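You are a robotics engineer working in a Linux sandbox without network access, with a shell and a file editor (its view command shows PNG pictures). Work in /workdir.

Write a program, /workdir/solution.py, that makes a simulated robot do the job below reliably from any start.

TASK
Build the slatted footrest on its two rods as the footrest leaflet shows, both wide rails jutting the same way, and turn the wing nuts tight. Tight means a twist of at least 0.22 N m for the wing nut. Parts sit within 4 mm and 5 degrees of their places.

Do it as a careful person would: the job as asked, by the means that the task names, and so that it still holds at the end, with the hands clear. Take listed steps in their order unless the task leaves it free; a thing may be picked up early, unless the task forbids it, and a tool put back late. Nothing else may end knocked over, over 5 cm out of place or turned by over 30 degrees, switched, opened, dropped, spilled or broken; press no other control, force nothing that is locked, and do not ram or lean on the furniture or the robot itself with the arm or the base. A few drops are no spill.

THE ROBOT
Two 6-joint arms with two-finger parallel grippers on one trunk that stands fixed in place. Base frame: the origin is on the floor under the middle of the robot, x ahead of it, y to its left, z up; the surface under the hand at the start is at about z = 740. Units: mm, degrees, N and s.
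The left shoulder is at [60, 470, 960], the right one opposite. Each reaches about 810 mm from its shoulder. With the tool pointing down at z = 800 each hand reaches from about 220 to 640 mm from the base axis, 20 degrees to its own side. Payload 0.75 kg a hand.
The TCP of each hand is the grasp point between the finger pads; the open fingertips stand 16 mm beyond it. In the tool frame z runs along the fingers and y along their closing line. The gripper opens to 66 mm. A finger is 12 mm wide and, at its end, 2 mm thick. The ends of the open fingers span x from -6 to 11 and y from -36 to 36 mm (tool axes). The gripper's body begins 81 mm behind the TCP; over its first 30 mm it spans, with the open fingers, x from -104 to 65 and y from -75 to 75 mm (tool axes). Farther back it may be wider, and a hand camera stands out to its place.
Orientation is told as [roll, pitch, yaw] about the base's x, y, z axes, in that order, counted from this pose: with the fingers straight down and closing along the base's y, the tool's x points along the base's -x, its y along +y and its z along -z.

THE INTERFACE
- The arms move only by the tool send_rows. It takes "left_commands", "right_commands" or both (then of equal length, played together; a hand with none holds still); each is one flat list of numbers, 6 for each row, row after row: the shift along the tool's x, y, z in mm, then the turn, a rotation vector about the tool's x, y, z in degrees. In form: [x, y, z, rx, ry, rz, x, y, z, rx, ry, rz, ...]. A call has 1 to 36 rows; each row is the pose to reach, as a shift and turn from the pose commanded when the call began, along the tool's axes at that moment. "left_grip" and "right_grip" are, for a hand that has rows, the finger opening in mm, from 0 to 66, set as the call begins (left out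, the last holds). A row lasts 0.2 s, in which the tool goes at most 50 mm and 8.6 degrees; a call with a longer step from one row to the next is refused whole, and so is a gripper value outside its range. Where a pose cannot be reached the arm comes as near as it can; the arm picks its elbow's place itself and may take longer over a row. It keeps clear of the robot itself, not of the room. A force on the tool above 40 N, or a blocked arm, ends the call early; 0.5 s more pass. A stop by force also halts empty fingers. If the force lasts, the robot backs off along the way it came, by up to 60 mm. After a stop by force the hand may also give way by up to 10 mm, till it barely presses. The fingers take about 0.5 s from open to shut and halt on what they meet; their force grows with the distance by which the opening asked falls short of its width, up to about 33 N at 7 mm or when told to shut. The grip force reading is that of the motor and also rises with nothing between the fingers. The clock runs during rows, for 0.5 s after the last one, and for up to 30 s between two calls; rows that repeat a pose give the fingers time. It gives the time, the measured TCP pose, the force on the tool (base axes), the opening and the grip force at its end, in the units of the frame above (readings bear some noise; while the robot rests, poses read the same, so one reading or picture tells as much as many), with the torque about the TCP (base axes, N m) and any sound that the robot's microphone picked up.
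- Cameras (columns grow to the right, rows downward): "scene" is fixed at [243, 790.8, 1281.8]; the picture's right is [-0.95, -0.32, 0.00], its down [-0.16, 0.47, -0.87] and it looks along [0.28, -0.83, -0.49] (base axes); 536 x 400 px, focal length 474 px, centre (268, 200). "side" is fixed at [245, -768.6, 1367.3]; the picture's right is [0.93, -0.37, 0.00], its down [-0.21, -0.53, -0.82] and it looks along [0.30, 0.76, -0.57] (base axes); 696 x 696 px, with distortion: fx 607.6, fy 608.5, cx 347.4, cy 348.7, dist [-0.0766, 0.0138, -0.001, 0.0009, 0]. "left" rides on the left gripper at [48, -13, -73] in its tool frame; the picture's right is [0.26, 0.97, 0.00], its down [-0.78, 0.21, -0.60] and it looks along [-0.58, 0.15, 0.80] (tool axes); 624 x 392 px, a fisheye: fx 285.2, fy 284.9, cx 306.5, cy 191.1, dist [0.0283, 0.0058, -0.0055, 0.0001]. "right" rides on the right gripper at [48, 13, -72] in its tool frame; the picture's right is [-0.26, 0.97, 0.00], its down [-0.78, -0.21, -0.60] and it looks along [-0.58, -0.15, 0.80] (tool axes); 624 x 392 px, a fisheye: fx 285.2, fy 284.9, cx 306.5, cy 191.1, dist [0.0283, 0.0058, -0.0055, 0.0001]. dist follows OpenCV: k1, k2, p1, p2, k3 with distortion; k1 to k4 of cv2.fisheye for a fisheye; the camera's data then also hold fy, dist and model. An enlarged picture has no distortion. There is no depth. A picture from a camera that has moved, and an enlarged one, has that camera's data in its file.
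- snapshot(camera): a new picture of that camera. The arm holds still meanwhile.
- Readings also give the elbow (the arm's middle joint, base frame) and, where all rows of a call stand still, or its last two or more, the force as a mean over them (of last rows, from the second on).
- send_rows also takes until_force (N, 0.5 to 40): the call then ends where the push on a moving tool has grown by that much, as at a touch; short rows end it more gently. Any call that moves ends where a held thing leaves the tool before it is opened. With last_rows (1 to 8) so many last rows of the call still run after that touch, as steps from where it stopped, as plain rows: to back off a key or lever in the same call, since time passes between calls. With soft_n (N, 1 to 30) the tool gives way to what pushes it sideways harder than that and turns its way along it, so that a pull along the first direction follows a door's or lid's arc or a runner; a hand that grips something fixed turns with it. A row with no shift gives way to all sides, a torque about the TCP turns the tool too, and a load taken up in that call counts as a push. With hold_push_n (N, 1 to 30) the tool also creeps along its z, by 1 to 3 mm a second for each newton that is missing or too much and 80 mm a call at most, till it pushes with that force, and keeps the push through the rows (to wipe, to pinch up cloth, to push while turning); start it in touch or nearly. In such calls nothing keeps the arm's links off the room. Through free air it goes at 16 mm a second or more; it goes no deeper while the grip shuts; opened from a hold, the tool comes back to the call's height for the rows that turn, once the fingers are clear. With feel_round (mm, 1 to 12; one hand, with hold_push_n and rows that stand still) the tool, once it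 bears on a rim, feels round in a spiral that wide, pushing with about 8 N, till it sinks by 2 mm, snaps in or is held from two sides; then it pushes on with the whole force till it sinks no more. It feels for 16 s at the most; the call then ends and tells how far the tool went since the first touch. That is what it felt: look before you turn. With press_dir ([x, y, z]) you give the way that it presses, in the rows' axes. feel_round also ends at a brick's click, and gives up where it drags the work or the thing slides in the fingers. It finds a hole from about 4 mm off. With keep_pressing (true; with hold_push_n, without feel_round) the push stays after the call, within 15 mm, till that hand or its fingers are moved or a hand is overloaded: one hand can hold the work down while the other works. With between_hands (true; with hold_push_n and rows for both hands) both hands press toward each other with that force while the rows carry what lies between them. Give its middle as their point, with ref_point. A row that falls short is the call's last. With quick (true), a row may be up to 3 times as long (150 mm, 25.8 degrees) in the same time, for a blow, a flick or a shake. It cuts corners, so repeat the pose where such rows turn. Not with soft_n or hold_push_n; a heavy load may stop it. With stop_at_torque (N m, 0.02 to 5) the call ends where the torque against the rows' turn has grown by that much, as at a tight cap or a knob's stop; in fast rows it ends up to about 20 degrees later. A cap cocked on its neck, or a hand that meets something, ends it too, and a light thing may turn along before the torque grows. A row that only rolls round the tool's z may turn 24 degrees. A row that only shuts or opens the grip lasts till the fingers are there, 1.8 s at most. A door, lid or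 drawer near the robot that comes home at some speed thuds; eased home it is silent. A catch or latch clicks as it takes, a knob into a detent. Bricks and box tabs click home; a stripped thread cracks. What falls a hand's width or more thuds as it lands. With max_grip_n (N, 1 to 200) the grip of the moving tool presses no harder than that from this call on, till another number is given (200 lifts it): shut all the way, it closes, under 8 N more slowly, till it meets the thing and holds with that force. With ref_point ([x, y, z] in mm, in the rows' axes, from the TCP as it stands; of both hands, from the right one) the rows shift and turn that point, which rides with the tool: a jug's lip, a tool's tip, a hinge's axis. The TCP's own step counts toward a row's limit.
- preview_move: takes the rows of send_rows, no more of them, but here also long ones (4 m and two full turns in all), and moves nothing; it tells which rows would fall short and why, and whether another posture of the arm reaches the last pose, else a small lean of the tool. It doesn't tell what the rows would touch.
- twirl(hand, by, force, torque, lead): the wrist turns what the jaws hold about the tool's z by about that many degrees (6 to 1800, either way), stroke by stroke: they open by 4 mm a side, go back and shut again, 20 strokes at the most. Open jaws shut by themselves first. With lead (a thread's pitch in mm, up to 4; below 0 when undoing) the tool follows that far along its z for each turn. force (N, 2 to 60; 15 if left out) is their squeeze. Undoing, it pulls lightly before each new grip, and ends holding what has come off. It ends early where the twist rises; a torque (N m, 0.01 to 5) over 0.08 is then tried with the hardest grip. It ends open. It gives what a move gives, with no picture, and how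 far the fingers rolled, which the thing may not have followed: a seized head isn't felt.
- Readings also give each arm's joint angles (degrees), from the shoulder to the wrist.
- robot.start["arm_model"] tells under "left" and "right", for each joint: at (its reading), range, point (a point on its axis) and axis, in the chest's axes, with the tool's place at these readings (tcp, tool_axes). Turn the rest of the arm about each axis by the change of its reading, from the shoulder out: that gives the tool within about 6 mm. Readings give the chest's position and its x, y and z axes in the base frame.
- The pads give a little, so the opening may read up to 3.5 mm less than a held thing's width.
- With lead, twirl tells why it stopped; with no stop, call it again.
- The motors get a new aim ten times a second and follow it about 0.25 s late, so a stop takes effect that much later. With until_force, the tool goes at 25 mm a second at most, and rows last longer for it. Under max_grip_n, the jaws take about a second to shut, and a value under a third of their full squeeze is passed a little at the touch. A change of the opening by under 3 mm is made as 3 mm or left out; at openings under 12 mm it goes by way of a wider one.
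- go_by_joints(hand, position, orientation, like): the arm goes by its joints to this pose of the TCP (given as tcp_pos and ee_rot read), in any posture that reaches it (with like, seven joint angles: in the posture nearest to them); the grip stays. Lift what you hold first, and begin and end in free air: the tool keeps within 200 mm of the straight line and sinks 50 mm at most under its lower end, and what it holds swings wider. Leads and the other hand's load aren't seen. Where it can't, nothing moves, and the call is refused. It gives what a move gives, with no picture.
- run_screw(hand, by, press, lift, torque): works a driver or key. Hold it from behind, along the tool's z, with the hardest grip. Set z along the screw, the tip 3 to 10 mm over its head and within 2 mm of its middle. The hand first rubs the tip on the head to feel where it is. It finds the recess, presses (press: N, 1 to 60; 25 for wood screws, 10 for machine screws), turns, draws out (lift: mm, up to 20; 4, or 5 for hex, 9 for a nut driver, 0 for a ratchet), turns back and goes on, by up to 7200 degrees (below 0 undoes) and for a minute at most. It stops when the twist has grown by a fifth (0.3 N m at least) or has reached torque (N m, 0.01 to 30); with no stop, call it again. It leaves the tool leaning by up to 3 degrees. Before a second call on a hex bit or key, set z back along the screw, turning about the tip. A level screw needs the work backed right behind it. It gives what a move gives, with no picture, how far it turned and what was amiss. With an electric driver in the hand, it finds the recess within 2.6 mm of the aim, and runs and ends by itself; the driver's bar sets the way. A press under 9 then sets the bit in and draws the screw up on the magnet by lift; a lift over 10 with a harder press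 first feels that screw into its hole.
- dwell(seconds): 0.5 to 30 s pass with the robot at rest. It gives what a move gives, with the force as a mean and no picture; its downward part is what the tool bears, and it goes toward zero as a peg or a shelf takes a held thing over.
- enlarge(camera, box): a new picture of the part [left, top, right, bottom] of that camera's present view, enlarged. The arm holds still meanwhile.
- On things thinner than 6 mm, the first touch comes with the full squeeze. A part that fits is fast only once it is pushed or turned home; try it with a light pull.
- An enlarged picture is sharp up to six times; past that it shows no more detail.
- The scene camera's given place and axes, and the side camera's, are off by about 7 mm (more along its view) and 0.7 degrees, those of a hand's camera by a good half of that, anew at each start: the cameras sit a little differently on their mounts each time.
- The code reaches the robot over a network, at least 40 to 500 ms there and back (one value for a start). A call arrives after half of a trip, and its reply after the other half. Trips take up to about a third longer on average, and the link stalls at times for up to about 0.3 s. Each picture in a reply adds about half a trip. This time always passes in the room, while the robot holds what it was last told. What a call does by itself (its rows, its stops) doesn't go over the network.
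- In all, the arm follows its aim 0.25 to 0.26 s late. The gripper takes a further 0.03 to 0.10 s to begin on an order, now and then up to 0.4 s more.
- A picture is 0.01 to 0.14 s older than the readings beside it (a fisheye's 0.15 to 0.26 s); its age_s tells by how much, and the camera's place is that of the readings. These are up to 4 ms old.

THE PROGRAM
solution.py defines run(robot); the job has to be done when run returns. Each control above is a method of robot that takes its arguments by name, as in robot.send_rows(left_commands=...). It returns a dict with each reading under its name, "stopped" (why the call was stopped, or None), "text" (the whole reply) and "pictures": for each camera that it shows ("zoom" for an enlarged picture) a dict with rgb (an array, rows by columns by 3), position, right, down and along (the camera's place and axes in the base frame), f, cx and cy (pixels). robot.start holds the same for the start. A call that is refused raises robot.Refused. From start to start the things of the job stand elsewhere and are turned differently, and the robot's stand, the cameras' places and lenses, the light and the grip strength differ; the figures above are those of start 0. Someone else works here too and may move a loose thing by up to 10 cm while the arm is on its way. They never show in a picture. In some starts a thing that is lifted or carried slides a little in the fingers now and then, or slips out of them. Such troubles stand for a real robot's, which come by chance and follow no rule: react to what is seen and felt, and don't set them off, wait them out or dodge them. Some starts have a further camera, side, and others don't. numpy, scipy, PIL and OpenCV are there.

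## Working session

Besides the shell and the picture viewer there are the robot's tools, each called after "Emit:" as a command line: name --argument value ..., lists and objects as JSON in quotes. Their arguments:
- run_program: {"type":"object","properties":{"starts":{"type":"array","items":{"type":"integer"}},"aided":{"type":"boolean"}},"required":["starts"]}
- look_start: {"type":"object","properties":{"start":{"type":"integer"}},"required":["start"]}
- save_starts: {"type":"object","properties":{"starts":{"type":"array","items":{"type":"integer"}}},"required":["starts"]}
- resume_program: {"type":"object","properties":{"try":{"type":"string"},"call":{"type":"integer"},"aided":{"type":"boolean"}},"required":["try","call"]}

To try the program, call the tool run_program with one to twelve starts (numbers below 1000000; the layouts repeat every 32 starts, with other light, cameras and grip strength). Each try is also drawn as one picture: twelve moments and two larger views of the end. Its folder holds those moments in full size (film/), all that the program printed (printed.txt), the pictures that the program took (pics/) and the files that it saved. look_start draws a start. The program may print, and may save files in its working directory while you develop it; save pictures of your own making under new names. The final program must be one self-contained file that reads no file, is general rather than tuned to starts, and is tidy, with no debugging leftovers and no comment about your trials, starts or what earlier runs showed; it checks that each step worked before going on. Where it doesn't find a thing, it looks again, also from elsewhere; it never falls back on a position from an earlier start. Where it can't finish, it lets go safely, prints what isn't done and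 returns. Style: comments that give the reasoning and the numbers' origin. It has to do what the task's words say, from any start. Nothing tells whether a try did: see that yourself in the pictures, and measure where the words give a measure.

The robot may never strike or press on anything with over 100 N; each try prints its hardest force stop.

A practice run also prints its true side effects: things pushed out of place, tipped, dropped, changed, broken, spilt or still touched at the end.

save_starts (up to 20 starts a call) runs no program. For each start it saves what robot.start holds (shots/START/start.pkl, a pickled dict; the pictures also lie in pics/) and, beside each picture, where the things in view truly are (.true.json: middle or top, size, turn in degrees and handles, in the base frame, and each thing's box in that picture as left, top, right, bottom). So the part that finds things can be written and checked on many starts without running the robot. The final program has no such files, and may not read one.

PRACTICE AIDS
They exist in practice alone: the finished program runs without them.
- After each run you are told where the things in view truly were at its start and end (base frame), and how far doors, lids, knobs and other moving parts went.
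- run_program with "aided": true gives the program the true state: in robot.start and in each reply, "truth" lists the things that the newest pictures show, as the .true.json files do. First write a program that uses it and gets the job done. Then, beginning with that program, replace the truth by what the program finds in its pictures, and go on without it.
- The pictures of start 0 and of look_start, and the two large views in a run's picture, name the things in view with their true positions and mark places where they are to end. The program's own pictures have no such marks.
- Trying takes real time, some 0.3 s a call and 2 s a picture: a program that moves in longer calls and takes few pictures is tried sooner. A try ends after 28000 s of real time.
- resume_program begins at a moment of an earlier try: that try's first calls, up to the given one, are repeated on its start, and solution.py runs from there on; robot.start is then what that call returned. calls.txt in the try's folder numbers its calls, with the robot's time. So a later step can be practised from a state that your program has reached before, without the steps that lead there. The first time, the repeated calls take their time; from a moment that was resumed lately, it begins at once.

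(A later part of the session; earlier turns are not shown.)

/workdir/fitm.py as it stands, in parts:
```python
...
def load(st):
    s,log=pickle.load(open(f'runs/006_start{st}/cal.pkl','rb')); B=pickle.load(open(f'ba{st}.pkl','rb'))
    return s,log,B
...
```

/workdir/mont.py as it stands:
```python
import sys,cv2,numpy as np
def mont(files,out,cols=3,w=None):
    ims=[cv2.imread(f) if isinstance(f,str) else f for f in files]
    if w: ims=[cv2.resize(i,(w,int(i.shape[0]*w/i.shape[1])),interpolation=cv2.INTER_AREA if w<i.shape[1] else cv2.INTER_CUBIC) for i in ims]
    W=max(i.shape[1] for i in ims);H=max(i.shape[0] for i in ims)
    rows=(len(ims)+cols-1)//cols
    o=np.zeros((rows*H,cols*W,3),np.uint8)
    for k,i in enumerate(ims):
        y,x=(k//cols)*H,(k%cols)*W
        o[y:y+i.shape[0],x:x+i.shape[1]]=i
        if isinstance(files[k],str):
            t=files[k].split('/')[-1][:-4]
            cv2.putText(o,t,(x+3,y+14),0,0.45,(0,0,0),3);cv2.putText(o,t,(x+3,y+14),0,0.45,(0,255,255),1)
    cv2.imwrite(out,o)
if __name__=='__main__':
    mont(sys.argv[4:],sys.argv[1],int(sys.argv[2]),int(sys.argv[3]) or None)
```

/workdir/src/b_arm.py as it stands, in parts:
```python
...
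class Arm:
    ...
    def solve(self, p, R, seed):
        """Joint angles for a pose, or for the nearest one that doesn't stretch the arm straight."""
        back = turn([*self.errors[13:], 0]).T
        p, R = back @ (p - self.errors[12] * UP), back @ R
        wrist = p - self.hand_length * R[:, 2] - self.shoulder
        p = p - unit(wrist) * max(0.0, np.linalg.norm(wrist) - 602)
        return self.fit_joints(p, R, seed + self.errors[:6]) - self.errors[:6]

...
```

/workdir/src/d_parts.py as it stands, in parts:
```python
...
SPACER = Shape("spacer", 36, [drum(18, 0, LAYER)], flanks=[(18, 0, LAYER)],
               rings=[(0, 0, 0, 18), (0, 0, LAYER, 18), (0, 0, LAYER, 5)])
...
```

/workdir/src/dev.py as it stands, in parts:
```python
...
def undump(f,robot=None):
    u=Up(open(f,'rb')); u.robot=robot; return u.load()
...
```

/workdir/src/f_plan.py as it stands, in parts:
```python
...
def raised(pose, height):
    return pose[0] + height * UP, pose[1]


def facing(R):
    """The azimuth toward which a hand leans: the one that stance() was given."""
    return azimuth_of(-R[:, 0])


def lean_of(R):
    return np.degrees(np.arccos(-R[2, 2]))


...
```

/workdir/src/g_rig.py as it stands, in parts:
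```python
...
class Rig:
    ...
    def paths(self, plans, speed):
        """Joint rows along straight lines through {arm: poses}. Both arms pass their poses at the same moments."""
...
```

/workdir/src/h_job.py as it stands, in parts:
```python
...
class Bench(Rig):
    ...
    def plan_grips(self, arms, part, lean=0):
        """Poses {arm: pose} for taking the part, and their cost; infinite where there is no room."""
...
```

```bash
cd /workdir; cat lib.py; python3 - <<'E'
import pickle,numpy as np
s=pickle.load(open('shots/0/start.pkl','rb'))
for side in('left','right'):
    m=s['arm_model'][side]; print(side,np.array(m['axis']).round(2).tolist(),m['tool_axes'],m['range'],m['at'])
E
cat /tmp/n1.py; ls runs | tail -22
```

```text
import glob
exec(compile(''.join(open(f).read() for f in sorted(glob.glob('/workdir/src/[a-y]_*.py'))+['/workdir/src/dev.py']),'lib_all','exec'))
import sys
from mont import mont
left [[0.0, 0.0, -1.0], [0.65, 0.76, 0.0], [0.0, 0.0, 0.0], [0.65, 0.76, 0.0], [-0.74, 0.64, 0.22], [0.65, 0.76, 0.0], [0.01, -0.01, 1.0]] [[-0.9999, 0.0029, 0.0112], [0.003, 0.9999, 0.0112], [-0.0112, 0.0112, -0.9999]] [[-175.0, 175.0], [-104.0, 70.0], [0.0, 0.0], [2.0, 178.0], [-175.0, 175.0], [-105.0, 126.0], [-175.0, 175.0]] [40.82, 9.16, 0.0, 93.27, -0.04, 78.52, 40.61]
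right [[0.0, 0.0, 1.0], [-0.87, 0.49, 0.0], [0.0, 0.0, 0.0], [-0.87, 0.49, 0.0], [0.49, 0.87, 0.05], [-0.87, 0.49, 0.0], [-0.01, -0.01, -1.0]] [[-1.0, -0.0044, 0.0076], [-0.0045, 0.9999, -0.0116], [-0.0075, -0.0116, -0.9999]] [[-175.0, 175.0], [-104.0, 70.0], [0.0, 0.0], [2.0, 178.0], [-175.0, 175.0], [-105.0, 126.0], [-175.0, 175.0]] [60.79, 17.6, 0.0, 69.57, 0.09, 93.65, 60.49]
def tnut(m,a):
    t=tr('wing nut',m.rods[a].p); return t and (t['centre'],t['yaw'],t.get('tilt'),t.get('foot_top_z'))
def st(m,a,tag):
    p,R=a.pose()
    log(tag,'q6 %.1f'%a.q[5],'lag',a.aim-a.q,'Tz %.2f'%(a.torque@R[:,2]),'pad',p+R@PAD,a.gap,a.squeeze,tnut(m,a))
def roll(m,a,to,**k):
    n=int(abs(to-a.aim[5])/15)+1; rows=np.tile(a.aim,(n+1,1)); rows[:,5]=np.r_[np.linspace(a.aim[5],to,n+1)[1:],to]; m.play({a:rows},**k); a.goal=a.q
def nutpose(a,nut,lean,tips=6.5):
    out=azimuth_of(nut.p-a.shoulder); R=stance(out,lean,wrap(out-nut.yaw,180))
    return nut.p+(tips+4)*UP-R@V(0,0,13),R
def see(m,a,nut):
    v=m.look(a,nut.at(12*UP),40); f=max((Fit(v,Part(NUT,nut.p,nut.yaw+d),[2.5,2.5,2,0,0,6],10*UP) for d in (0,-12,12,24,36)),key=lambda f:f.support)
    log('nut',f.support,f.part.p,f.part.yaw,tnut(m,a),v,f.part); return f.part
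021_start1
021_start12
021_start13
021_start2
021_start9
022_start0
023_start0
024_start0
025_start0
026_start0
027_start0
028_start0
029_start0
030_start0
031_start0
031_start1
031_start2
031_start3
031_start4
031_start5
031_start6
031_start7
```

```bash
cd /workdir; awk '/CHECKPOINT s2/{f=1} f' runs/031_start7/log.txt | cut -c1-260 | head -120
```

```text
100 216s CHECKPOINT s2
102 220s hover slat 0.92 0.93 [-0.31  0.18  0.43]
104 225s down [([0.83, 1.44, 2.9 ])]
105 227s shut [(37.2, ([0.92, 1.13, 2.9 ]))]
107 229s load slat 0.93 [ 0.25  1.67 -0.31] [-0.2  -0.22  0.1 ] up [0.01 0.   1.  ]
109 234s Trouble a move was stopped in row 4 (right hand): the held thing left the tool; the commanded pose is now the measured one
115 246s mounted 0.42 [ 0.66  3.33 -0.68]
154 296s found [(' nut', 431, 335, 90), (' nut', 441, 202, 80), ('acer', 521, 330, 0), ('acer', 525, 257, 0), ('acer', 615, 347, 0), ('acer', 680, 229, 0), ('rail', 572, -360, -6), ('slat', 557, -187, -8), ('slat', 570, -264, -3)]
156 313s hover slat 0.95 0.91 [-0.1   0.24  0.12]
158 319s down [([ 0.33, -1.38,  2.44])]
159 321s shut [(37.2, ([ 0.34, -1.08,  2.53]))]
161 323s load slat 0.94 [ 0.12 -0.52 -0.18] [-0.01 -0.16  0.08] up [ 0. -0.  1.]
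163 329s load slat 0.94 [-0.06 -0.1  -0.09] [-0.05 -0.16 -0.03] up [-0.01  0.    1.  ]
164 332s laid [-0.44  1.06 -0.14] [0. 0. 1.]
169 341s hover slat 0.89 0.91 [ 1.03 -1.5  -0.68]
170 341s hover slat 0.90 0.95 [ 0.05  1.07 -0.11]
172 347s down [([ 1.64,  1.62, -1.04]), ([0.47, 1.18, 0.38])]
173 349s shut [(37.2, ([ 1.64,  0.5 , -0.33])), (37.2, ([1.07, 0.2 , 0.56]))]
175 351s load slat 0.88 [ 2.05 -1.94  0.58] [ 0.08 -0.01 -0.09] up [-0.  0.  1.]
176 351s load slat 0.89 [ 0.5  -0.95 -0.13] [-0.38 -0.09 -0.32] up [-0.01  0.    1.  ]
179 359s load slat 0.90 [ 0.01 -0.11  0.01] [-0.08  0.09 -0.23] up [ 0. -0.  1.]
180 359s rod 0.81 [ 0.35 -0.16  0.3 ] [1.28 1.59 1.26]
181 359s load slat 0.90 [-0.03 -0.07  0.07] [-0.06 -0.22  0.06] up [-0.  0.  1.]
182 359s rod 0.78 [-1.24 -1.13  0.71] [1.3  1.4  1.33]
184 364s load slat 0.92 [-0.01  0.01 -0.01] [-0.44 -0.11  0.01] up [ 0. -0.  1.]
185 364s rod 0.86 [ 0.2  -0.35  0.  ] [0.22 1.91 3.  ]
186 364s load slat 0.90 [-0.05  0.03 -0.01] [0.1  0.19 0.1 ] up [0.01 0.   1.  ]
187 364s rod 0.92 [-0.6  0.4  0. ] [0.22 2.09 3.  ]
187 364s tip [551.3  135.7  894.92] [0.15 0.08 0.49] [([-0.19,  0.24,  0.19]), ([-0.04,  0.43,  0.49])]
187 364s tip [548.3  -82.92 895.15] [-0.69 -0.54  0.15] [([ 0.55,  0.59, -0.56]), ([-0.09, -0.94,  0.15])]
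188 371s set [0.65 0.37 4.15] [ 0.16 -0.15  4.73]
190 374s load slat 0.90 [0.  0.1 0. ] [-1.13 -0.06  0.06] up [0.01 0.   1.  ]
191 374s load slat 0.91 [ 0.02 -0.02  0.01] [ 0.09 -0.12 -0.03] up [0.02 0.01 1.  ]
191 374s plunged [([-0.53, -0.4 , -8.18]), ([-1.01, -0.51, -7.63])]
192 379s slid -116.36 -114.36 [([   0.32,   -3.78, -110.93]), ([   2.03,    1.3 , -109.12])] [([ 3.4, -2.8,  1. ]), ([-5.1, -3.6,  3.8])]
196 386s mounted 0.34 [1.76 3.58 0.67]
196 386s Trouble the slat is not down in its place
202 400s mounted 0.40 [-0.03  3.69 -1.02]
241 451s found [(' nut', 431, 335, 91), (' nut', 441, 202, 80), ('acer', 521, 330, 0), ('acer', 525, 257, 0), ('acer', 615, 347, 0), ('acer', 680, 228, 0), ('rail', 572, -360, -6), ('slat', 558, -187, -8)]
243 467s hover slat 0.95 0.92 [-0.35  0.21  0.04]
245 473s down [([-0.49,  1.17,  1.81])]
246 474s shut [(37.2, ([-0.07,  1.88,  1.88]))]
248 476s load slat 0.92 [ 0.74  2.37 -0.01] [-0.04 -0.17  0.18] up [-0.  0.  1.]
250 482s load slat 0.94 [-0.06  0.21 -0.05] [-0.13  0.17 -0.07] up [0.01 0.   1.  ]
251 485s laid [ 0.6   1.53 -0.2 ] [-0. -0.  1.]
256 495s hover slat 0.90 0.92 [ 0.64 -1.48 -0.7 ]
257 495s hover slat 0.91 0.97 [-0.13  1.   -0.27]
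259 501s down [([ 1.08,  1.5 , -0.66]), ([ 0.94, -0.95,  0.44])]
260 503s shut [(37.2, ([ 1.27,  1.42, -0.56])), (37.2, ([ 1.23, -1.05,  0.55]))]
262 505s load slat 0.83 [ 1.66 -0.85  0.14] [ 0.14 -0.17 -0.11] up [-0.  0.  1.]
263 505s load slat 0.90 [0.73 0.45 0.22] [-0.42  0.18 -0.37] up [-0.    0.01  1.  ]
266 512s load slat 0.92 [ 0.02 -0.02  0.04] [ 0.01 -0.   -0.15] up [-0.   -0.01  1.  ]
267 512s rod 0.86 [0.83 1.39 0.19] [1.28 1.54 1.26]
268 512s load slat 0.89 [-0.01 -0.01  0.03] [-0.08 -0.33 -0.11] up [-0.  0.  1.]
269 512s rod 0.81 [ 0.06 -1.18  0.86] [1.32 1.49 1.24]
271 518s load slat 0.92 [ 0.01 -0.08 -0.08] [-0.81 -0.01  0.  ] up [0.   0.01 1.  ]
272 518s rod 0.86 [ 0.77  0.75 -0.  ] [0.22 1.9  3.  ]
273 518s load slat 0.92 [-0.01 -0.01  0.01] [-0.61  0.04 -0.03] up [0.   0.01 1.  ]
274 518s rod 0.92 [ 1.03 -0.24 -0.  ] [0.22 1.9  3.  ]
274 518s tip [551.98 136.27 895.26] [0.69 1.56 0.34] [([-0.15,  0.17,  0.14]), ([-0.09,  0.81,  0.34])]
274 518s tip [549.35 -82.   895.1 ] [ 1.04 -0.08 -0.05] [([ 0.98,  1.1 , -0.91]), ([ 0.01,  0.17, -0.05])]
275 524s set [ 0.08 -0.55  1.33] [ 0.49 -0.48  1.79]
277 527s load slat 0.90 [0.04 0.11 0.03] [-0.95 -0.13  0.01] up [0.01 0.   1.  ]
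278 527s load slat 0.92 [ 0.   -0.01 -0.01] [ 0.22  0.04 -0.01] up [0.02 0.01 1.  ]
278 527s plunged [([-0.38, -0.8 , -9.48]), ([-0.12, -0.78, -8.73])]
279 533s slid -116.70 -114.70 [([  2.06,  -0.99, -97.79]), ([  2.42,   0.54, -97.3 ])] [([-15. ,   9.1,  17.8]), ([ -8.3, -10. ,  18.3])]
283 540s mounted 0.60 [ 0.31  0.24 -0.25]
285 544s mounted 0.47 [1.58 1.6  0.66]
285 544s Trouble the slat is not down in its place
291 557s mounted 0.58 [-0.15 -0.8  -0.61]
330 607s found [(' nut', 431, 335, 91), (' nut', 441, 203, 80), ('acer', 521, 330, 0), ('acer', 525, 257, 0), ('acer', 615, 347, 0), ('acer', 680, 228, 0), ('rail', 572, -360, -6)]
330 607s Trouble no slat was found
336 629s mounted 0.58 [-0.52 -0.56 -0.23]
375 680s found [(' nut', 431, 334, 91), (' nut', 440, 202, 80), ('acer', 521, 330, 0), ('acer', 525, 257, 0), ('acer', 615, 347, 0), ('acer', 680, 228, 0), ('rail', 572, -360, -6)]
375 680s Trouble no slat was found
381 700s mounted 0.60 [-0.29 -0.61 -0.63]
383 704s mounted 0.45 [ 0.92  1.02 -0.01]
422 757s found [(' nut', 432, 334, 92), (' nut', 441, 203, 80), ('acer', 522, 330, 0), ('acer', 525, 257, 0), ('acer', 616, 347, 0), ('acer', 680, 228, 0), ('rail', 572, -360, -6)]
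422 757s Trouble no slat was found
428 777s mounted 0.60 [-0.16 -0.67 -0.82]
467 826s found [(' nut', 431, 335, 91), (' nut', 441, 203, 80), ('acer', 521, 330, 0), ('acer', 525, 257, 0), ('acer', 615, 347, 0), ('acer', 680, 228, 0), ('rail', 572, -360, -6)]
467 826s Trouble no slat was found
471 846s CHECKPOINT s3
```

View /workdir/runs/031_start7/film.png

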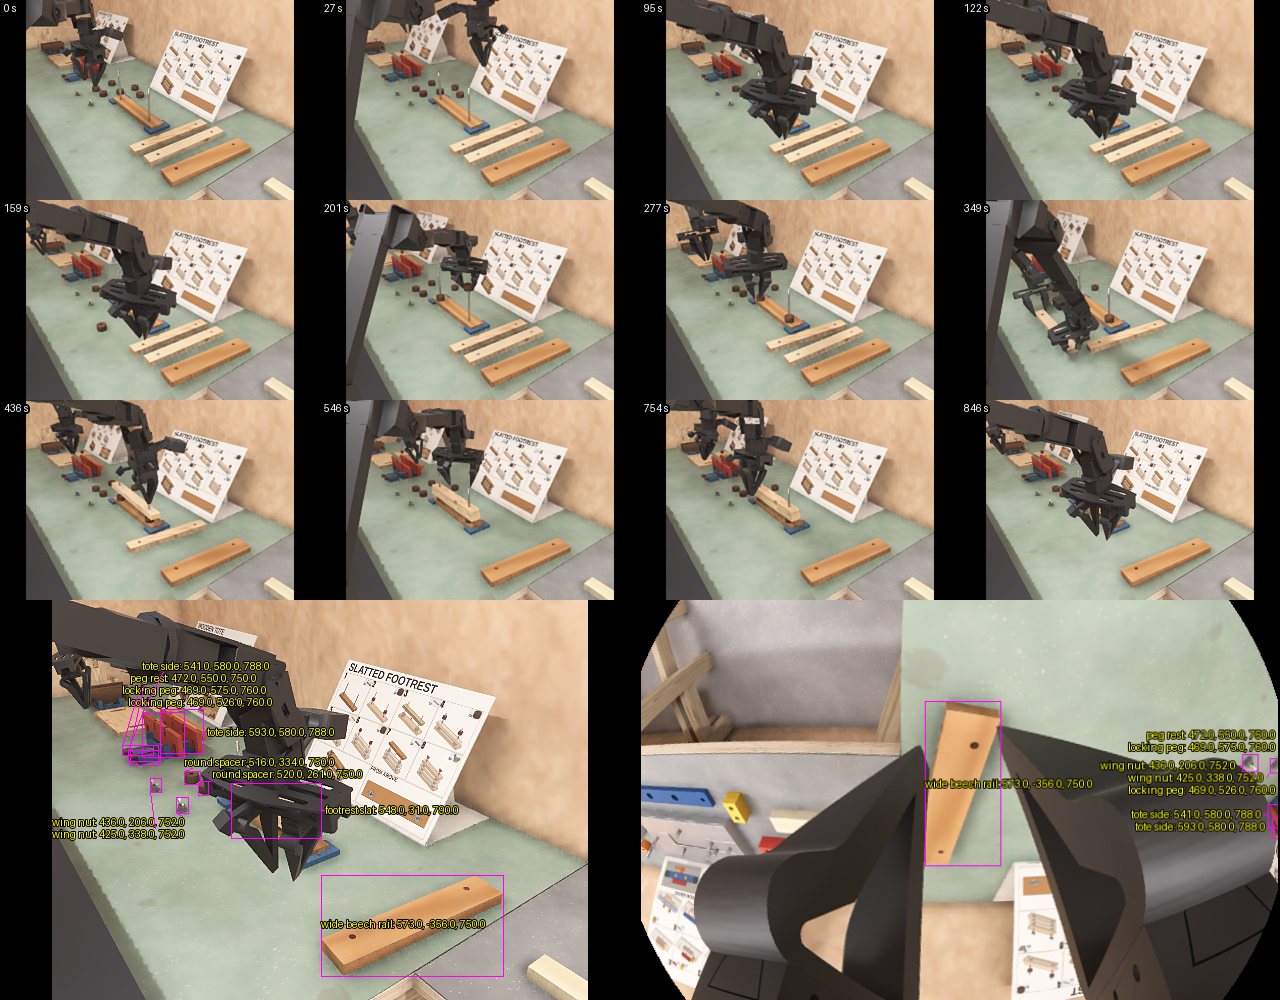

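```bash
cd /workdir; grep -h ' mounted ' runs/031_start[0-6]/log.txt | awk '{print $4}' | sort -n | tr '\n' ' '; echo; grep ' mounted ' runs/031_start[0-6]/log.txt | awk '$4<0.7' | cut -c1-120; python3 mont.py v/m.png 3 420 runs/031_start7/L0115_mounted.jpg runs/031_start7/L0196_mounted.jpg runs/031_start7/L0202_mounted.jpg runs/031_start7/L0283_mounted.jpg runs/031_start7/L0285_mounted.jpg $(ls runs/031_start6/L*mounted.jpg | sed -n 3p)
```

```text
0.06 0.08 0.10 0.11 0.12 0.13 0.14 0.14 0.15 0.16 0.21 0.35 0.74 0.76 0.77 0.77 0.81 0.81 0.82 0.82 0.82 0.82 0.82 0.83 0.83 0.83 0.83 0.84 0.84 0.84 0.84 0.84 0.84 0.84 0.84 0.84 0.84 0.84 0.85 0.85 0.85 0.85 0.86 0.86 0.86 0.86 0.86 0.86 0.86 0.86 0.86 0.87 0.87 0.87 0.87 0.87 0.88 0.88 0.88 0.88 0.88 0.88 0.88 0.88 0.88 0.89 0.89 0.89 0.89 0.89 0.89 0.89 0.89 0.89 0.90 0.90 0.90 0.90 0.90 0.90 0.90 0.90 0.90 0.90 0.91 0.91 0.91 0.91 0.91 0.91 0.92 0.92 
runs/031_start0/log.txt:216 457s mounted 0.15 [0.88 3.01 0.05]
runs/031_start0/log.txt:263 537s mounted 0.21 [0.94 3.1  0.13]
runs/031_start0/log.txt:457 916s mounted 0.16 [0.45 1.35 0.67]
runs/031_start0/log.txt:516 1022s mounted 0.35 [ 0.18 -0.29  0.51]
runs/031_start1/log.txt:216 377s mounted 0.13 [0.59 0.65 0.23]
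runs/031_start1/log.txt:312 512s mounted 0.08 [-1.41  1.91 -1.07]
runs/031_start1/log.txt:358 570s mounted 0.10 [-2.03  2.13 -2.14]
runs/031_start1/log.txt:404 630s mounted 0.12 [-1.01  1.61 -0.53]
runs/031_start1/log.txt:450 689s mounted 0.14 [-0.65  0.92 -1.68]
runs/031_start1/log.txt:496 749s mounted 0.14 [-1.15  1.49  0.82]
runs/031_start4/log.txt:47 88s mounted 0.11 [-0.18  0.04 -0.42]
runs/031_start5/log.txt:66 107s mounted 0.06 [-0.38 -0.79  0.01]
```

View /workdir/v/m.png

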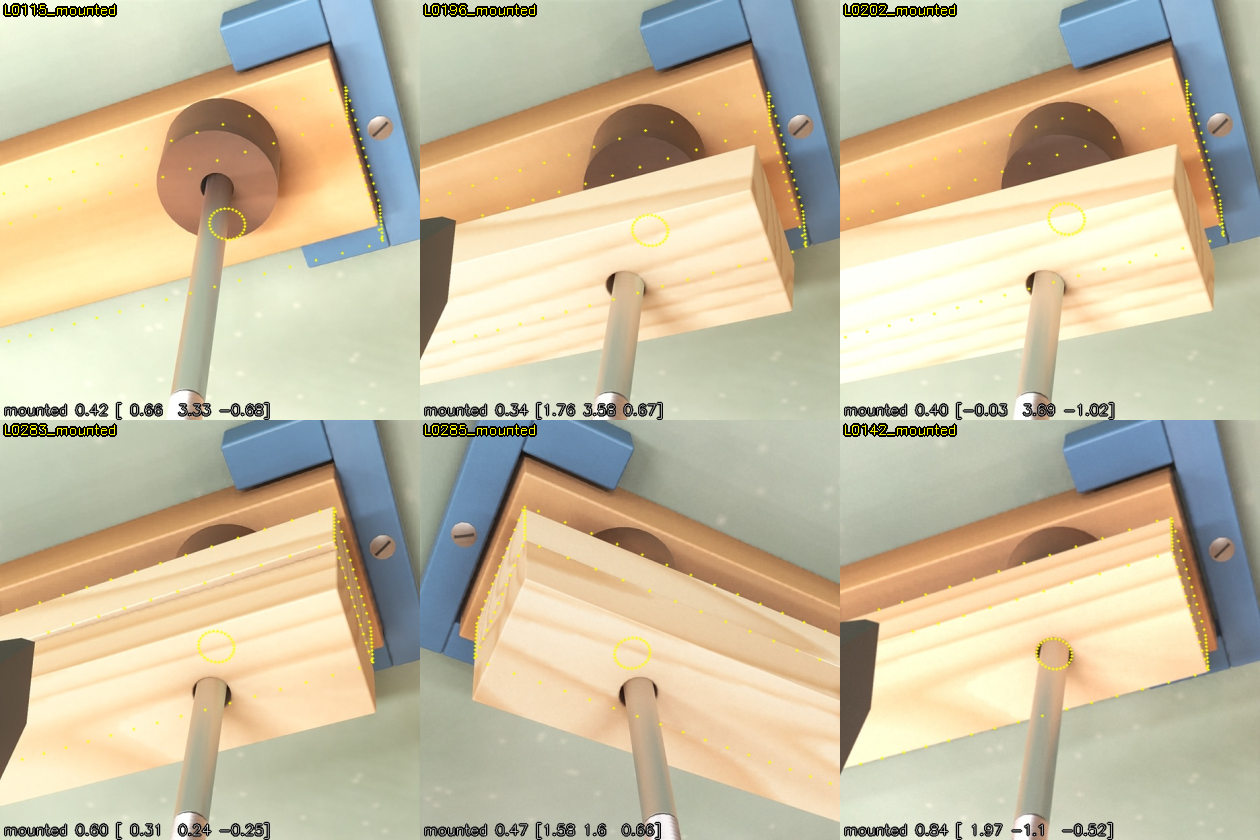

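```bash
cd /workdir; sed -n '190,197p;277,283p' runs/031_start7/calls.txt; grep -h ' slid ' runs/031_start*/log.txt | grep -F ')] [(' | awk 'length>130' | cut -c1-200; awk '/CHECKPOINT s6/{f=1} f' runs/031_start1/log.txt | cut -c1-230 | head -60
```

```text
190 373.9 s snapshot
191 374.5 s snapshot
192 378.8 s send_rows
193 380.1 s send_rows
194 383.0 s send_rows
195 386.1 s send_rows
196 386.5 s enlarge
197 388.0 s send_rows
277 527.7 s snapshot
278 528.3 s snapshot
279 532.6 s send_rows
280 533.9 s send_rows
281 536.8 s send_rows
282 540.0 s send_rows
283 540.3 s enlarge
136 277s slid -117.35 -115.35 [([   0.16,    0.52, -114.51]), ([   0.78,    0.28, -114.55])] [([ 4.3, -2.1, -0.6]), ([ 8.1,  3.9, -0.8])]
582 1134s slid -37.05 -35.05 [([  0.7 ,  -0.36, -35.24]), ([  0.41,  -0.21, -33.26])] [([-4.5,  2.1, -0.7]), ([-11.1,  -5.8,  -3. ])]
136 227s slid -117.12 -115.12 [([   0.83,   -0.46, -114.71]), ([   0.89,    0.14, -114.48])] [([-4.2,  0.6, -0.3]), ([ 4.8,  2.7, -1.6])]
137 270s slid -116.39 -114.39 [([   0.63,    0.41, -114.04]), ([   1.45,   -0.11, -114.02])] [([ 2.8, -0.5, -1.2]), ([ 2.5,  1.6, -0.3])]
141 241s slid -116.29 -114.29 [([  -1.03,   -1.67, -113.72]), ([   0.23,   -0.74, -112.75])] [([-7. ,  2.1,  0. ]), ([-8. , -3.5, -0.7])]
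185 346s slid -116.88 -114.88 [([   0.69,   -1.19, -115.08]), ([   1.86,   -1.32, -113.37])] [([-6. ,  2.2,  0.9]), ([-9.1, -3.9, -1.6])]
206 350s slid -117.22 -115.22 [([   0.6 ,   -0.34, -113.26]), ([   1.11,    0.43, -115.73])] [([-4. ,  0.7, -1.1]), ([-0.3, -0.6,  0. ])]
138 247s slid -116.01 -114.01 [([   1.2 ,   -0.51, -114.42]), ([   1.43,   -0.34, -113.12])] [([ 4.9, -0.4, -0.7]), ([ 1.9,  0.5, -0.6])]
192 379s slid -116.36 -114.36 [([   0.32,   -3.78, -110.93]), ([   2.03,    1.3 , -109.12])] [([ 3.4, -2.8,  1. ]), ([-5.1, -3.6,  3.8])]
279 533s slid -116.70 -114.70 [([  2.06,  -0.99, -97.79]), ([  2.42,   0.54, -97.3 ])] [([-15. ,   9.1,  17.8]), ([ -8.3, -10. ,  18.3])]
301 494s CHECKPOINT s6
303 498s hover spacer 0.93 0.93 [ 2.86  1.89 -0.08]
305 500s down [([-3.85, -2.62, 95.73])]
306 501s shut [(0.0, ([-3.87, -2.6 , 95.26]))]
306 501s Trouble the jaws shut to 0.0 mm on the spacer
312 512s mounted 0.08 [-1.41  1.91 -1.07]
350 545s found [(' nut', 415, 209, 97), (' nut', 542, 371, 127), ('acer', 447, 328, 0), ('acer', 620, 339, 0), ('rail', 554, -352, 7)]
352 560s hover spacer 0.00 0.00 [0. 0. 0.]
352 560s Trouble the spacer is not where it was seen
358 570s mounted 0.10 [-2.03  2.13 -2.14]
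396 603s found [(' nut', 415, 209, 97), (' nut', 543, 371, 129), ('acer', 448, 328, 0), ('acer', 620, 339, 0), ('rail', 554, -352, 7)]
398 619s hover spacer 0.00 0.00 [0. 0. 0.]
398 619s Trouble the spacer is not where it was seen
404 630s mounted 0.12 [-1.01  1.61 -0.53]
442 662s found [(' nut', 416, 209, 97), (' nut', 543, 372, 128), ('acer', 447, 329, 0), ('acer', 619, 339, 0), ('rail', 554, -352, 7)]
444 679s hover spacer 0.00 0.00 [0. 0. 0.]
444 679s Trouble the spacer is not where it was seen
450 689s mounted 0.14 [-0.65  0.92 -1.68]
488 722s found [(' nut', 415, 209, 97), (' nut', 544, 373, 124), ('acer', 448, 328, 0), ('acer', 620, 339, 0), ('rail', 554, -352, 7)]
490 739s hover spacer 0.00 0.00 [0. 0. 0.]
490 739s Trouble the spacer is not where it was seen
496 749s mounted 0.14 [-1.15  1.49  0.82]
512 764s Trouble a move was stopped in row 8 (left hand): the force on the tool passed its limit at 40 N (the readings are from after the stop); the commanded pose is now the measured one
514 766s Trouble no free way for the left arm
516 769s Trouble no free way for the left arm
518 772s Trouble no free way for the left arm
518 772s CHECKPOINT s7
```

```bash
cd /workdir; python3 mont.py v/m.png 3 420 runs/031_start1/L0303_hover.jpg runs/031_start1/L0352_hover.jpg runs/031_start1/film/*1[01]* ; ls runs/031_start1/film; sed -n '301,310p;349,353p;496,520p' runs/031_start1/calls.txt | tr '\n' ';'; cat > /tmp/a.py <<'E'
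from lib import *
job,_=undump('runs/031_start1/ck_s6.pkl')
print([(p.shape.name,p.p) for p in job.loose]); a=job.left
print(a.q,a.goal,a.aim,a.errors)
for part in job.loose:
    if part.shape is SPACER:
        for arm in job.arms:
            poses,c=job.plan_grips([arm],part,30); print(arm.side,part.p,c)
            if c<1e9:
                p,R=poses[arm]; print('  ',p,facing(R),lean_of(R),arm.solve(p,R,arm.at),arm.solve(*raised((p,R),45),arm.at), 'from parked',job.paths({arm:[raised((p,R),45)]},200)[arm][-1])
E
PYTHONPATH=. python3 /tmp/a.py
```

```text
00_0s.png
01_24s.png
02_86s.png
03_114s.png
04_148s.png
05_187s.png
06_252s.png
07_313s.png
08_390s.png
09_481s.png
10_625s.png
11_772s.png
301 493.8 s send_rows;302 497.9 s send_rows;303 497.9 s enlarge;304 498.8 s send_rows;305 499.7 s send_rows;306 500.9 s send_rows;307 502.1 s send_rows;308 504.5 s send_rows;309 507.8 s send_rows;310 508.9 s send_rows;349 542.9 s snapshot;350 544.7 s send_rows;351 560.1 s send_rows;352 560.2 s enlarge;353 561.3 s send_rows;496 748.9 s enlarge;497 752.2 s send_rows;498 754.0 s send_rows;499 754.1 s snapshot;500 754.2 s snapshot;501 755.8 s send_rows;502 755.9 s snapshot;503 756.0 s snapshot;504 757.9 s send_rows;505 758.0 s snapshot;506 758.1 s snapshot;507 759.8 s send_rows;508 759.8 s snapshot;509 760.0 s snapshot;510 762.4 s send_rows;511 763.3 s go_by_joints;512 764.1 s go_by_joints;513 765.1 s send_rows;514 766.3 s send_rows;515 768.1 s send_rows;516 769.3 s send_rows;517 770.7 s send_rows;518 771.9 s send_rows;Traceback (most recent call last):
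  File "/tmp/a.py", line 1, in <module>
    from lib import *
  File "/workdir/lib.py", line 2, in <module>
    exec(compile(''.join(open(f).read() for f in sorted(glob.glob('/workdir/src/[a-y]_*.py'))+['/workdir/src/dev.py']),'lib_all','exec'))
    ~~~~^^^^^^^^^^^^^^^^^^^^^^^^^^^^^^^^^^^^^^^^^^^^^^^^^^^^^^^^^^^^^^^^^^^^^^^^^^^^^^^^^^^^^^^^^^^^^^^^^^^^^^^^^^^^^^^^^^^^^^^^^^^^^^^^^
  File "lib_all", line 5, in <module>
ModuleNotFoundError: No module named 'cv2'
```

View /workdir/v/m.png

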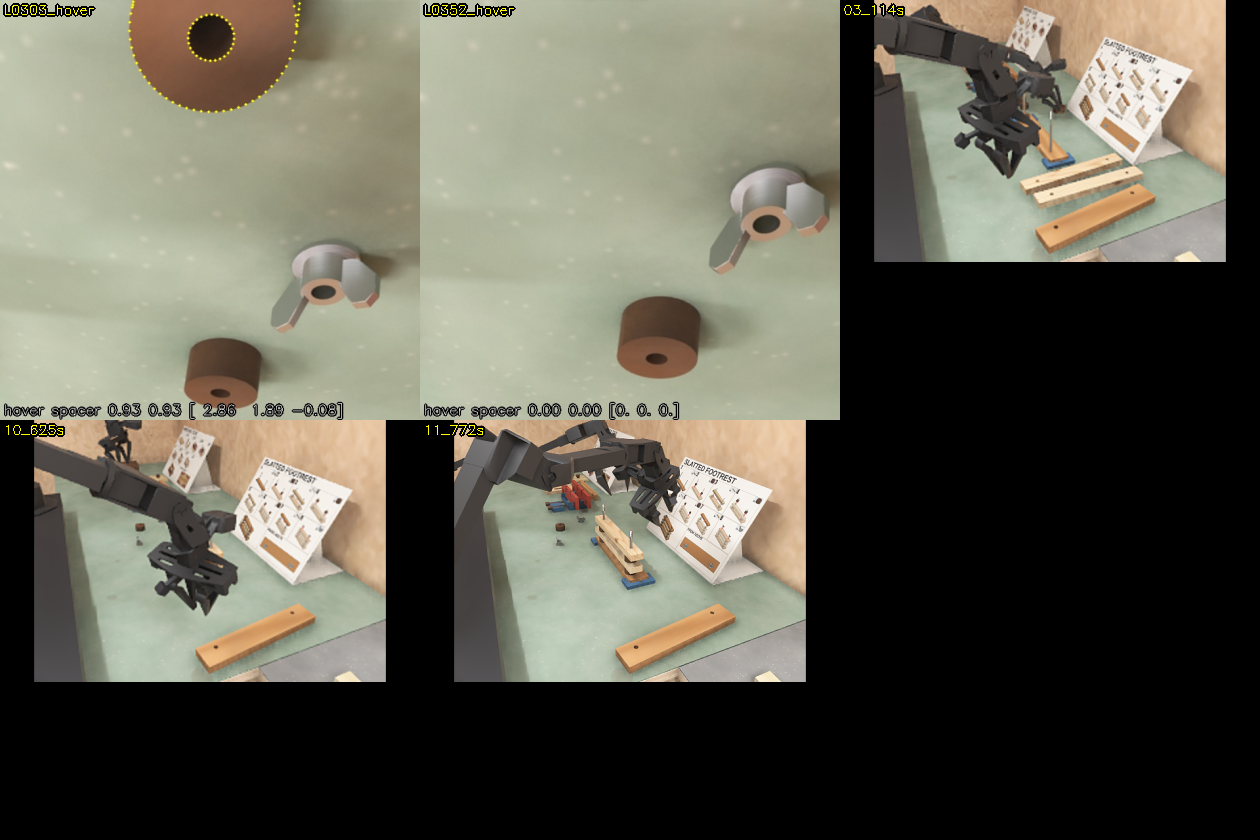

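```bash
cd /workdir; sed -i '1i import sys; sys.path.insert(0,"/workdir")' /tmp/a.py; python3 /tmp/a.py; sed -n '1,400p' runs/031_start1/log.txt | grep -E 'down|Trouble' | cut -c1-200 | head -30; cat runs/031_start1/printed.txt | head
```

```text
[('wide rail', array([ 554.  , -352.1 ,  740.51])), ('spacer', array([619.84, 338.93, 739.54])), ('spacer', array([447.84, 328.15, 739.19])), ('wing nut', array([415.05, 209.24, 739.28])), ('wing nut', array([542.88, 371.27, 739.19]))]
[ 18.66 -17.94 128.61   0.22  60.75  -2.49] [ 18.67 -18.18 129.17   0.42  60.49  -2.32] [ 18.67 -18.61 128.61   0.42  60.49  -2.32] [ 0.68 -0.48 -0.28 -0.57 -1.09  1.65  7.38 -3.56 -2.05 -0.65  0.07 -0.22  0.42 -0.1   0.46]
left [619.84 338.93 739.54] 2.0
   [615.9  340.   760.82] -15.17686721652053 27.00000000000001 [12.5  43.12 88.66  2.55 22.71 -5.41] [12.52 37.71 88.59  2.15 28.19 -4.97] from parked [12.52 37.71 88.59  2.15 28.19 -4.97]
right [619.84 338.93 739.54] inf
left [447.84 328.15 739.19] 5.0
   [442.45 329.91 759.94] -18.089405488237635 39.0 [  21.18   26.32  136.73 -172.51   22.81  174.63] [  21.22   16.68  137.47 -167.82   14.01  169.77] from parked [  21.22   16.68  137.47 -167.82   14.01  169.77]
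right [447.84 328.15 739.19] inf
43 70s down [([ 0.26, -0.23,  0.39])]
66 112s down [([-0.28, -1.05,  4.73])]
79 139s down [([0.34, 0.44, 1.27])]
102 179s down [([0.25, 1.65, 1.13])]
116 204s down [([ 0.1 , -0.35,  0.4 ]), ([0.72, 0.03, 0.33])]
148 254s down [([ 2.19, -0.06,  2.61])]
171 295s down [([ 0.43, -0.19,  4.65])]
184 322s down [([-0.06, -0.13,  1.16])]
207 362s down [([0.9 , 0.07, 2.  ])]
210 367s Trouble a move was stopped in row 5 (right hand): the held thing left the tool; the commanded pose is now the measured one
259 432s down [([0.34, 1.23, 3.51])]
273 455s down [([-0.28,  0.05,  0.95]), ([1.39, 0.25, 0.02])]
305 500s down [([-3.85, -2.62, 95.73])]
306 501s Trouble the jaws shut to 0.0 mm on the spacer
352 560s Trouble the spacer is not where it was seen
398 619s Trouble the spacer is not where it was seen
444 679s Trouble the spacer is not where it was seen
490 739s Trouble the spacer is not where it was seen
512 764s Trouble a move was stopped in row 8 (left hand): the force on the tool passed its limit at 40 N (the readings are from after the stop); the commanded pose is now the measured one
514 766s Trouble no free way for the left arm
516 769s Trouble no free way for the left arm
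518 772s Trouble no free way for the left arm
Trouble: a move was stopped in row 5 (right hand): the held thing left the tool; the commanded pose is now the measured one
Trouble: the jaws shut to 0.0 mm on the spacer
Trouble: the spacer is not where it was seen
Trouble: the spacer is not where it was seen
Trouble: the spacer is not where it was seen
Trouble: the spacer is not where it was seen
Trouble: a move was stopped in row 8 (left hand): the force on the tool passed its limit at 40 N (the readings are from after the stop); the commanded pose is now the measured one
Trouble: no free way for the left arm
Trouble: no free way for the left arm
Trouble: no free way for the left arm
```

```bash
cd /workdir; awk '/CHECKPOINT s9/{f=1} f' runs/031_start2/log.txt | cut -c1-200 | head -24; grep -n -E 'Trouble|found' runs/031_start2/log.txt | tail -14 | cut -c1-200;  echo; grep -E 'Trouble|found' runs/031_start3/log.txt | cut -c1-200; for s in 0 4 5 6; do echo == $s; awk '/CHECKPOINT s9/{exit} {print}' runs/031_start$s/log.txt | grep -B3 Trouble | cut -c1-160; done
```

```text
378 760s CHECKPOINT s9
380 763s hover wing nut 0.85 0.85 [-0.23  0.86  0.55]
382 769s down [([-0.99,  0.89, -0.13])]
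383 770s loose [(19.8, ([-0.91,  0.4 ,  0.18]))]
384 772s flange [(19.8, ([-2.49,  2.11, -5.02]), ([-2.4,  1.2,  6.3]))]
385 774s shut [(13.4, ([-1.88,  1.51, -3.64]))]
387 776s load wing nut 0.69 [ 2.12 -1.79  0.23] [ 6.27 -2.32  0.14] up [-0.05 -0.11  0.99]
390 783s load wing nut 0.68 [-0.35 -0.72  5.13] [-13.74 -19.34   3.55] up [-0.34  0.22  0.91]
391 783s rod 0.83 [-1.84  1.18  1.7 ] [1.69 0.11 2.06]
393 787s load wing nut 0.48 [-0.81  1.85  3.73] [-12.65 -20.06   4.08] up [-0.34  0.2   0.92]
394 787s rod 0.00 [0. 0. 0.] [4. 4. 3.]
394 787s Trouble the left rod is not where it was
400 799s nut 0.24 [543.03 134.63 883.44] 0.59
438 844s found [(' nut', 467, 173, 123)]
440 861s hover wing nut 0.86 0.86 [0.43 0.63 0.48]
442 866s down [([-1.88,  0.35,  0.85])]
443 868s loose [(19.8, ([-1.67, -0.05,  1.14]))]
444 870s flange [(19.8, ([-3.07, -0.12, -3.36]), ([-5. ,  1.9,  5.3]))]
445 871s shut [(14.7, ([-2.67,  0.18, -3.05]))]
447 873s load wing nut 0.89 [-0.23  0.48 -0.12] [-0.56 -0.86  0.07] up [-0.02  0.02  1.  ]
450 880s load wing nut 0.87 [ 0.17 -0.07 -0.26] [-0.27 -0.08  0.09] up [0. 0. 1.]
451 880s rod 0.85 [-1.75  1.11  1.56] [1.93 0.22 1.85]
453 884s load wing nut 0.90 [-0.04  0.    0.03] [-0.03 -0.09 -0.1 ] up [-0. -0.  1.]
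454 884s rod 0.80 [-1.25  1.48  1.34] [1.35 0.67 1.94]
3:39 45s found [(' nut', 391, 263, 139), (' nut', 467, 173, 123), ('acer', 510, 290, 0), ('acer', 581, 346, 0), ('acer', 586, 249, 0), ('acer', 637, 113, 0), ('acer', 653, 188, 0), ('acer', 687, 262, 
231:394 787s Trouble the left rod is not where it was
233:438 844s found [(' nut', 467, 173, 123)]
396:660 1276s Trouble no wing nut shows on the left rod
398:704 1333s found []
399:704 1333s Trouble no wing nut was found
401:748 1395s found [(' nut', 426, -13, 108)]
403:750 1411s Trouble the wing nut is not where it was seen
405:794 1470s found []
406:794 1470s Trouble no wing nut was found
408:838 1533s found []
409:838 1533s Trouble no wing nut was found
411:882 1596s found []
412:882 1596s Trouble no wing nut was found

39 32s found [(' nut', 364, 258, 78), (' nut', 441, 243, 137), ('acer', 478, 123, 0), ('acer', 507, 302, 0), ('acer', 599, 234, 0), ('acer', 600, 319, 0), ('acer', 674, 133, 0), ('acer', 699, 300, 0),
39 32s found [(' nut', 373, 259, 74), (' nut', 449, 244, 136), ('acer', 486, 124, 0), ('acer', 516, 303, 0), ('acer', 607, 235, 0), ('acer', 607, 320, 0), ('acer', 681, 134, 0), ('acer', 704, 300, 0),
773 1306s Trouble the left wing nut does not get tight
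1140 1925s Trouble the left wing nut does not get tight
1166 1966s Trouble no wing nut shows on the left rod
1210 2010s found [(' nut', 372, 259, 75)]
1582 2642s Trouble the left wing nut does not get tight
1952 3262s Trouble the left wing nut does not get tight
2282 3803s Trouble the left wing nut does not get tight
2653 4431s Trouble the left wing nut does not get tight
== 0
205 432s hover slat 0.93 0.88 [-0.26 -0.2   0.8 ]
207 438s down [([2.13, 1.21, 5.52])]
208 440s shut [(37.2, ([2.2 , 1.11, 5.53]))]
210 443s Trouble a move was stopped in row 5 (right hand): the held thing left the tool; the commanded pose is now the measured one
216 457s mounted 0.15 [0.88 3.01 0.05]
255 508s found [(' nut', 354, 211, 120), (' nut', 473, 357, 93), ('acer', 547, 329, 0), ('acer', 670, 350, 0), ('rail', 599, -361, 2), ('slat', 679, -247, 4)]
257 524s hover slat 0.16 0.08 [-2.55  0.91 -0.48]
257 524s Trouble the slat is not where it was seen
--
441 886s shut [(57.5, ([-0.43, -0.84,  1.67])), (57.5, ([1.81, 0.55, 0.8 ]))]
443 888s load wide rail 0.83 [ 0.8  -0.61  0.49] [-0.24  0.32  0.2 ] up [0. 0. 1.]
444 888s load wide rail 0.87 [1.71 1.41 0.49] [ 0.32 -0.08  0.08] up [-0. -0.  1.]
447 894s Trouble a move was stopped in row 7 (right hand): the held thing left the tool; the commanded pose is now the measured one
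--
500 986s hover wide rail 0.86 0.96 [-0.13 -0.5   1.18]
502 992s down [([ 0.12, -0.19,  1.96]), ([1.09, 0.1 , 0.88])]
503 994s shut [(57.5, ([ 0.6 , -0.77,  2.54])), (57.5, ([ 1.48, -0.21,  1.06]))]
506 999s Trouble a move was stopped in row 5 (left hand): the held thing left the tool; the commanded pose is now the measured one
== 4
39 41s found [(' nut', 435, 340, 79), (' nut', 454, 252, 87), ('acer', 445, 160, 0), ('acer', 503, 327, 0), ('acer', 529, 246, 0), ('acer', 594, 235, 0), ('acer
39 41s CHECKPOINT s0
41 75s hover spacer 0.05 0.05 [ 2.15 -3.49  0.2 ]
41 75s Trouble the spacer is not where it was seen
== 5
55 91s down [([ 0.99, -0.6 ,  1.94])]
56 92s shut [(32.6, ([ 0.6 , -1.08,  2.06]))]
58 94s load spacer 0.95 [ 1.45 -0.02  0.93] [-0.49 -0.47  0.  ] up [-0.01  0.    1.  ]
60 97s Trouble a move was stopped in row 5 (left hand): the held thing left the tool; the commanded pose is now the measured one
== 6
```

```bash
cd /workdir; for s in 3 4 5 6; do awk '/CHECKPOINT s9/{f=1} f' runs/031_start$s/log.txt | cut -c1-160 | sed -n 2,7p; done; python3 mont.py v/m.png 4 320 runs/031_start2/L0380_hover.jpg runs/031_start2/L0387_load.jpg runs/031_start2/L0390_load.jpg runs/031_start2/L0393_load.jpg runs/031_start0/L0599_load.jpg runs/031_start5/L0456_load.jpg runs/031_start4/L0441_load.jpg runs/031_start2/L0750_hover.jpg
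```

```text
379 657s hover wing nut 0.83 0.83 [ 1.22 -0.22  0.06]
381 661s down [([ 1.9 , -1.96,  2.34])]
382 662s loose [(19.9, ([ 2.43, -0.64,  2.29]))]
383 665s flange [(19.9, ([-0.12,  0.66, -4.88]), ([-6.5,  3.6,  6.7]))]
384 666s shut [(14.8, ([ 0.58, -0.52, -4.08]))]
386 668s load wing nut 0.90 [ 1.35  0.17 -0.52] [-1.04 -0.39  0.63] up [-0.02  0.03  1.  ]
434 826s hover wing nut 0.86 0.86 [0.42 0.07 1.11]
436 831s down [([-0.02,  0.62, -0.51])]
437 832s loose [(20.1, ([ 0.07,  0.83, -0.51]))]
438 835s flange [(20.4, ([-1.04,  1.31, -4.19]), ([-3.2,  1.2,  3.4]))]
439 836s shut [(15.0, ([-0.45,  1.91, -2.78]))]
441 838s load wing nut 0.92 [ 0.5  -0.08 -0.18] [-0.8   0.72  1.09] up [0.   0.02 1.  ]
449 782s hover wing nut 0.88 0.88 [ 0.98 -0.26  1.03]
451 786s down [([ 0.54, -0.46,  1.47])]
452 787s loose [(19.9, ([ 1.25, -0.35,  1.87]))]
453 790s flange [(20.2, ([-0.15,  1.61, -5.57]), ([ 2.4, -0.5,  1.1]))]
454 791s shut [(13.9, ([-0.26,  1.1 , -4.07]))]
456 793s load wing nut 0.61 [ 0.47 -3.84  0.12] [-0.72 -5.85 -0.41] up [-0.11  0.02  0.99]
373 674s hover wing nut 0.82 0.82 [0.18 0.25 1.14]
375 678s down [([ 0.89, -0.19,  0.46])]
376 680s loose [(20.0, ([-0.01, -0.18,  0.17]))]
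377 682s flange [(20.8, ([-1.14,  0.97, -5.41]), ([-2.7,  1.5,  5.5]))]
378 683s shut [(15.0, ([-0.54,  0.79, -3.22]))]
380 685s load wing nut 0.87 [ 1.24 -1.17  0.  ] [-0.83 -0.04 -2.29] up [-0.01  0.02  1.  ]
```

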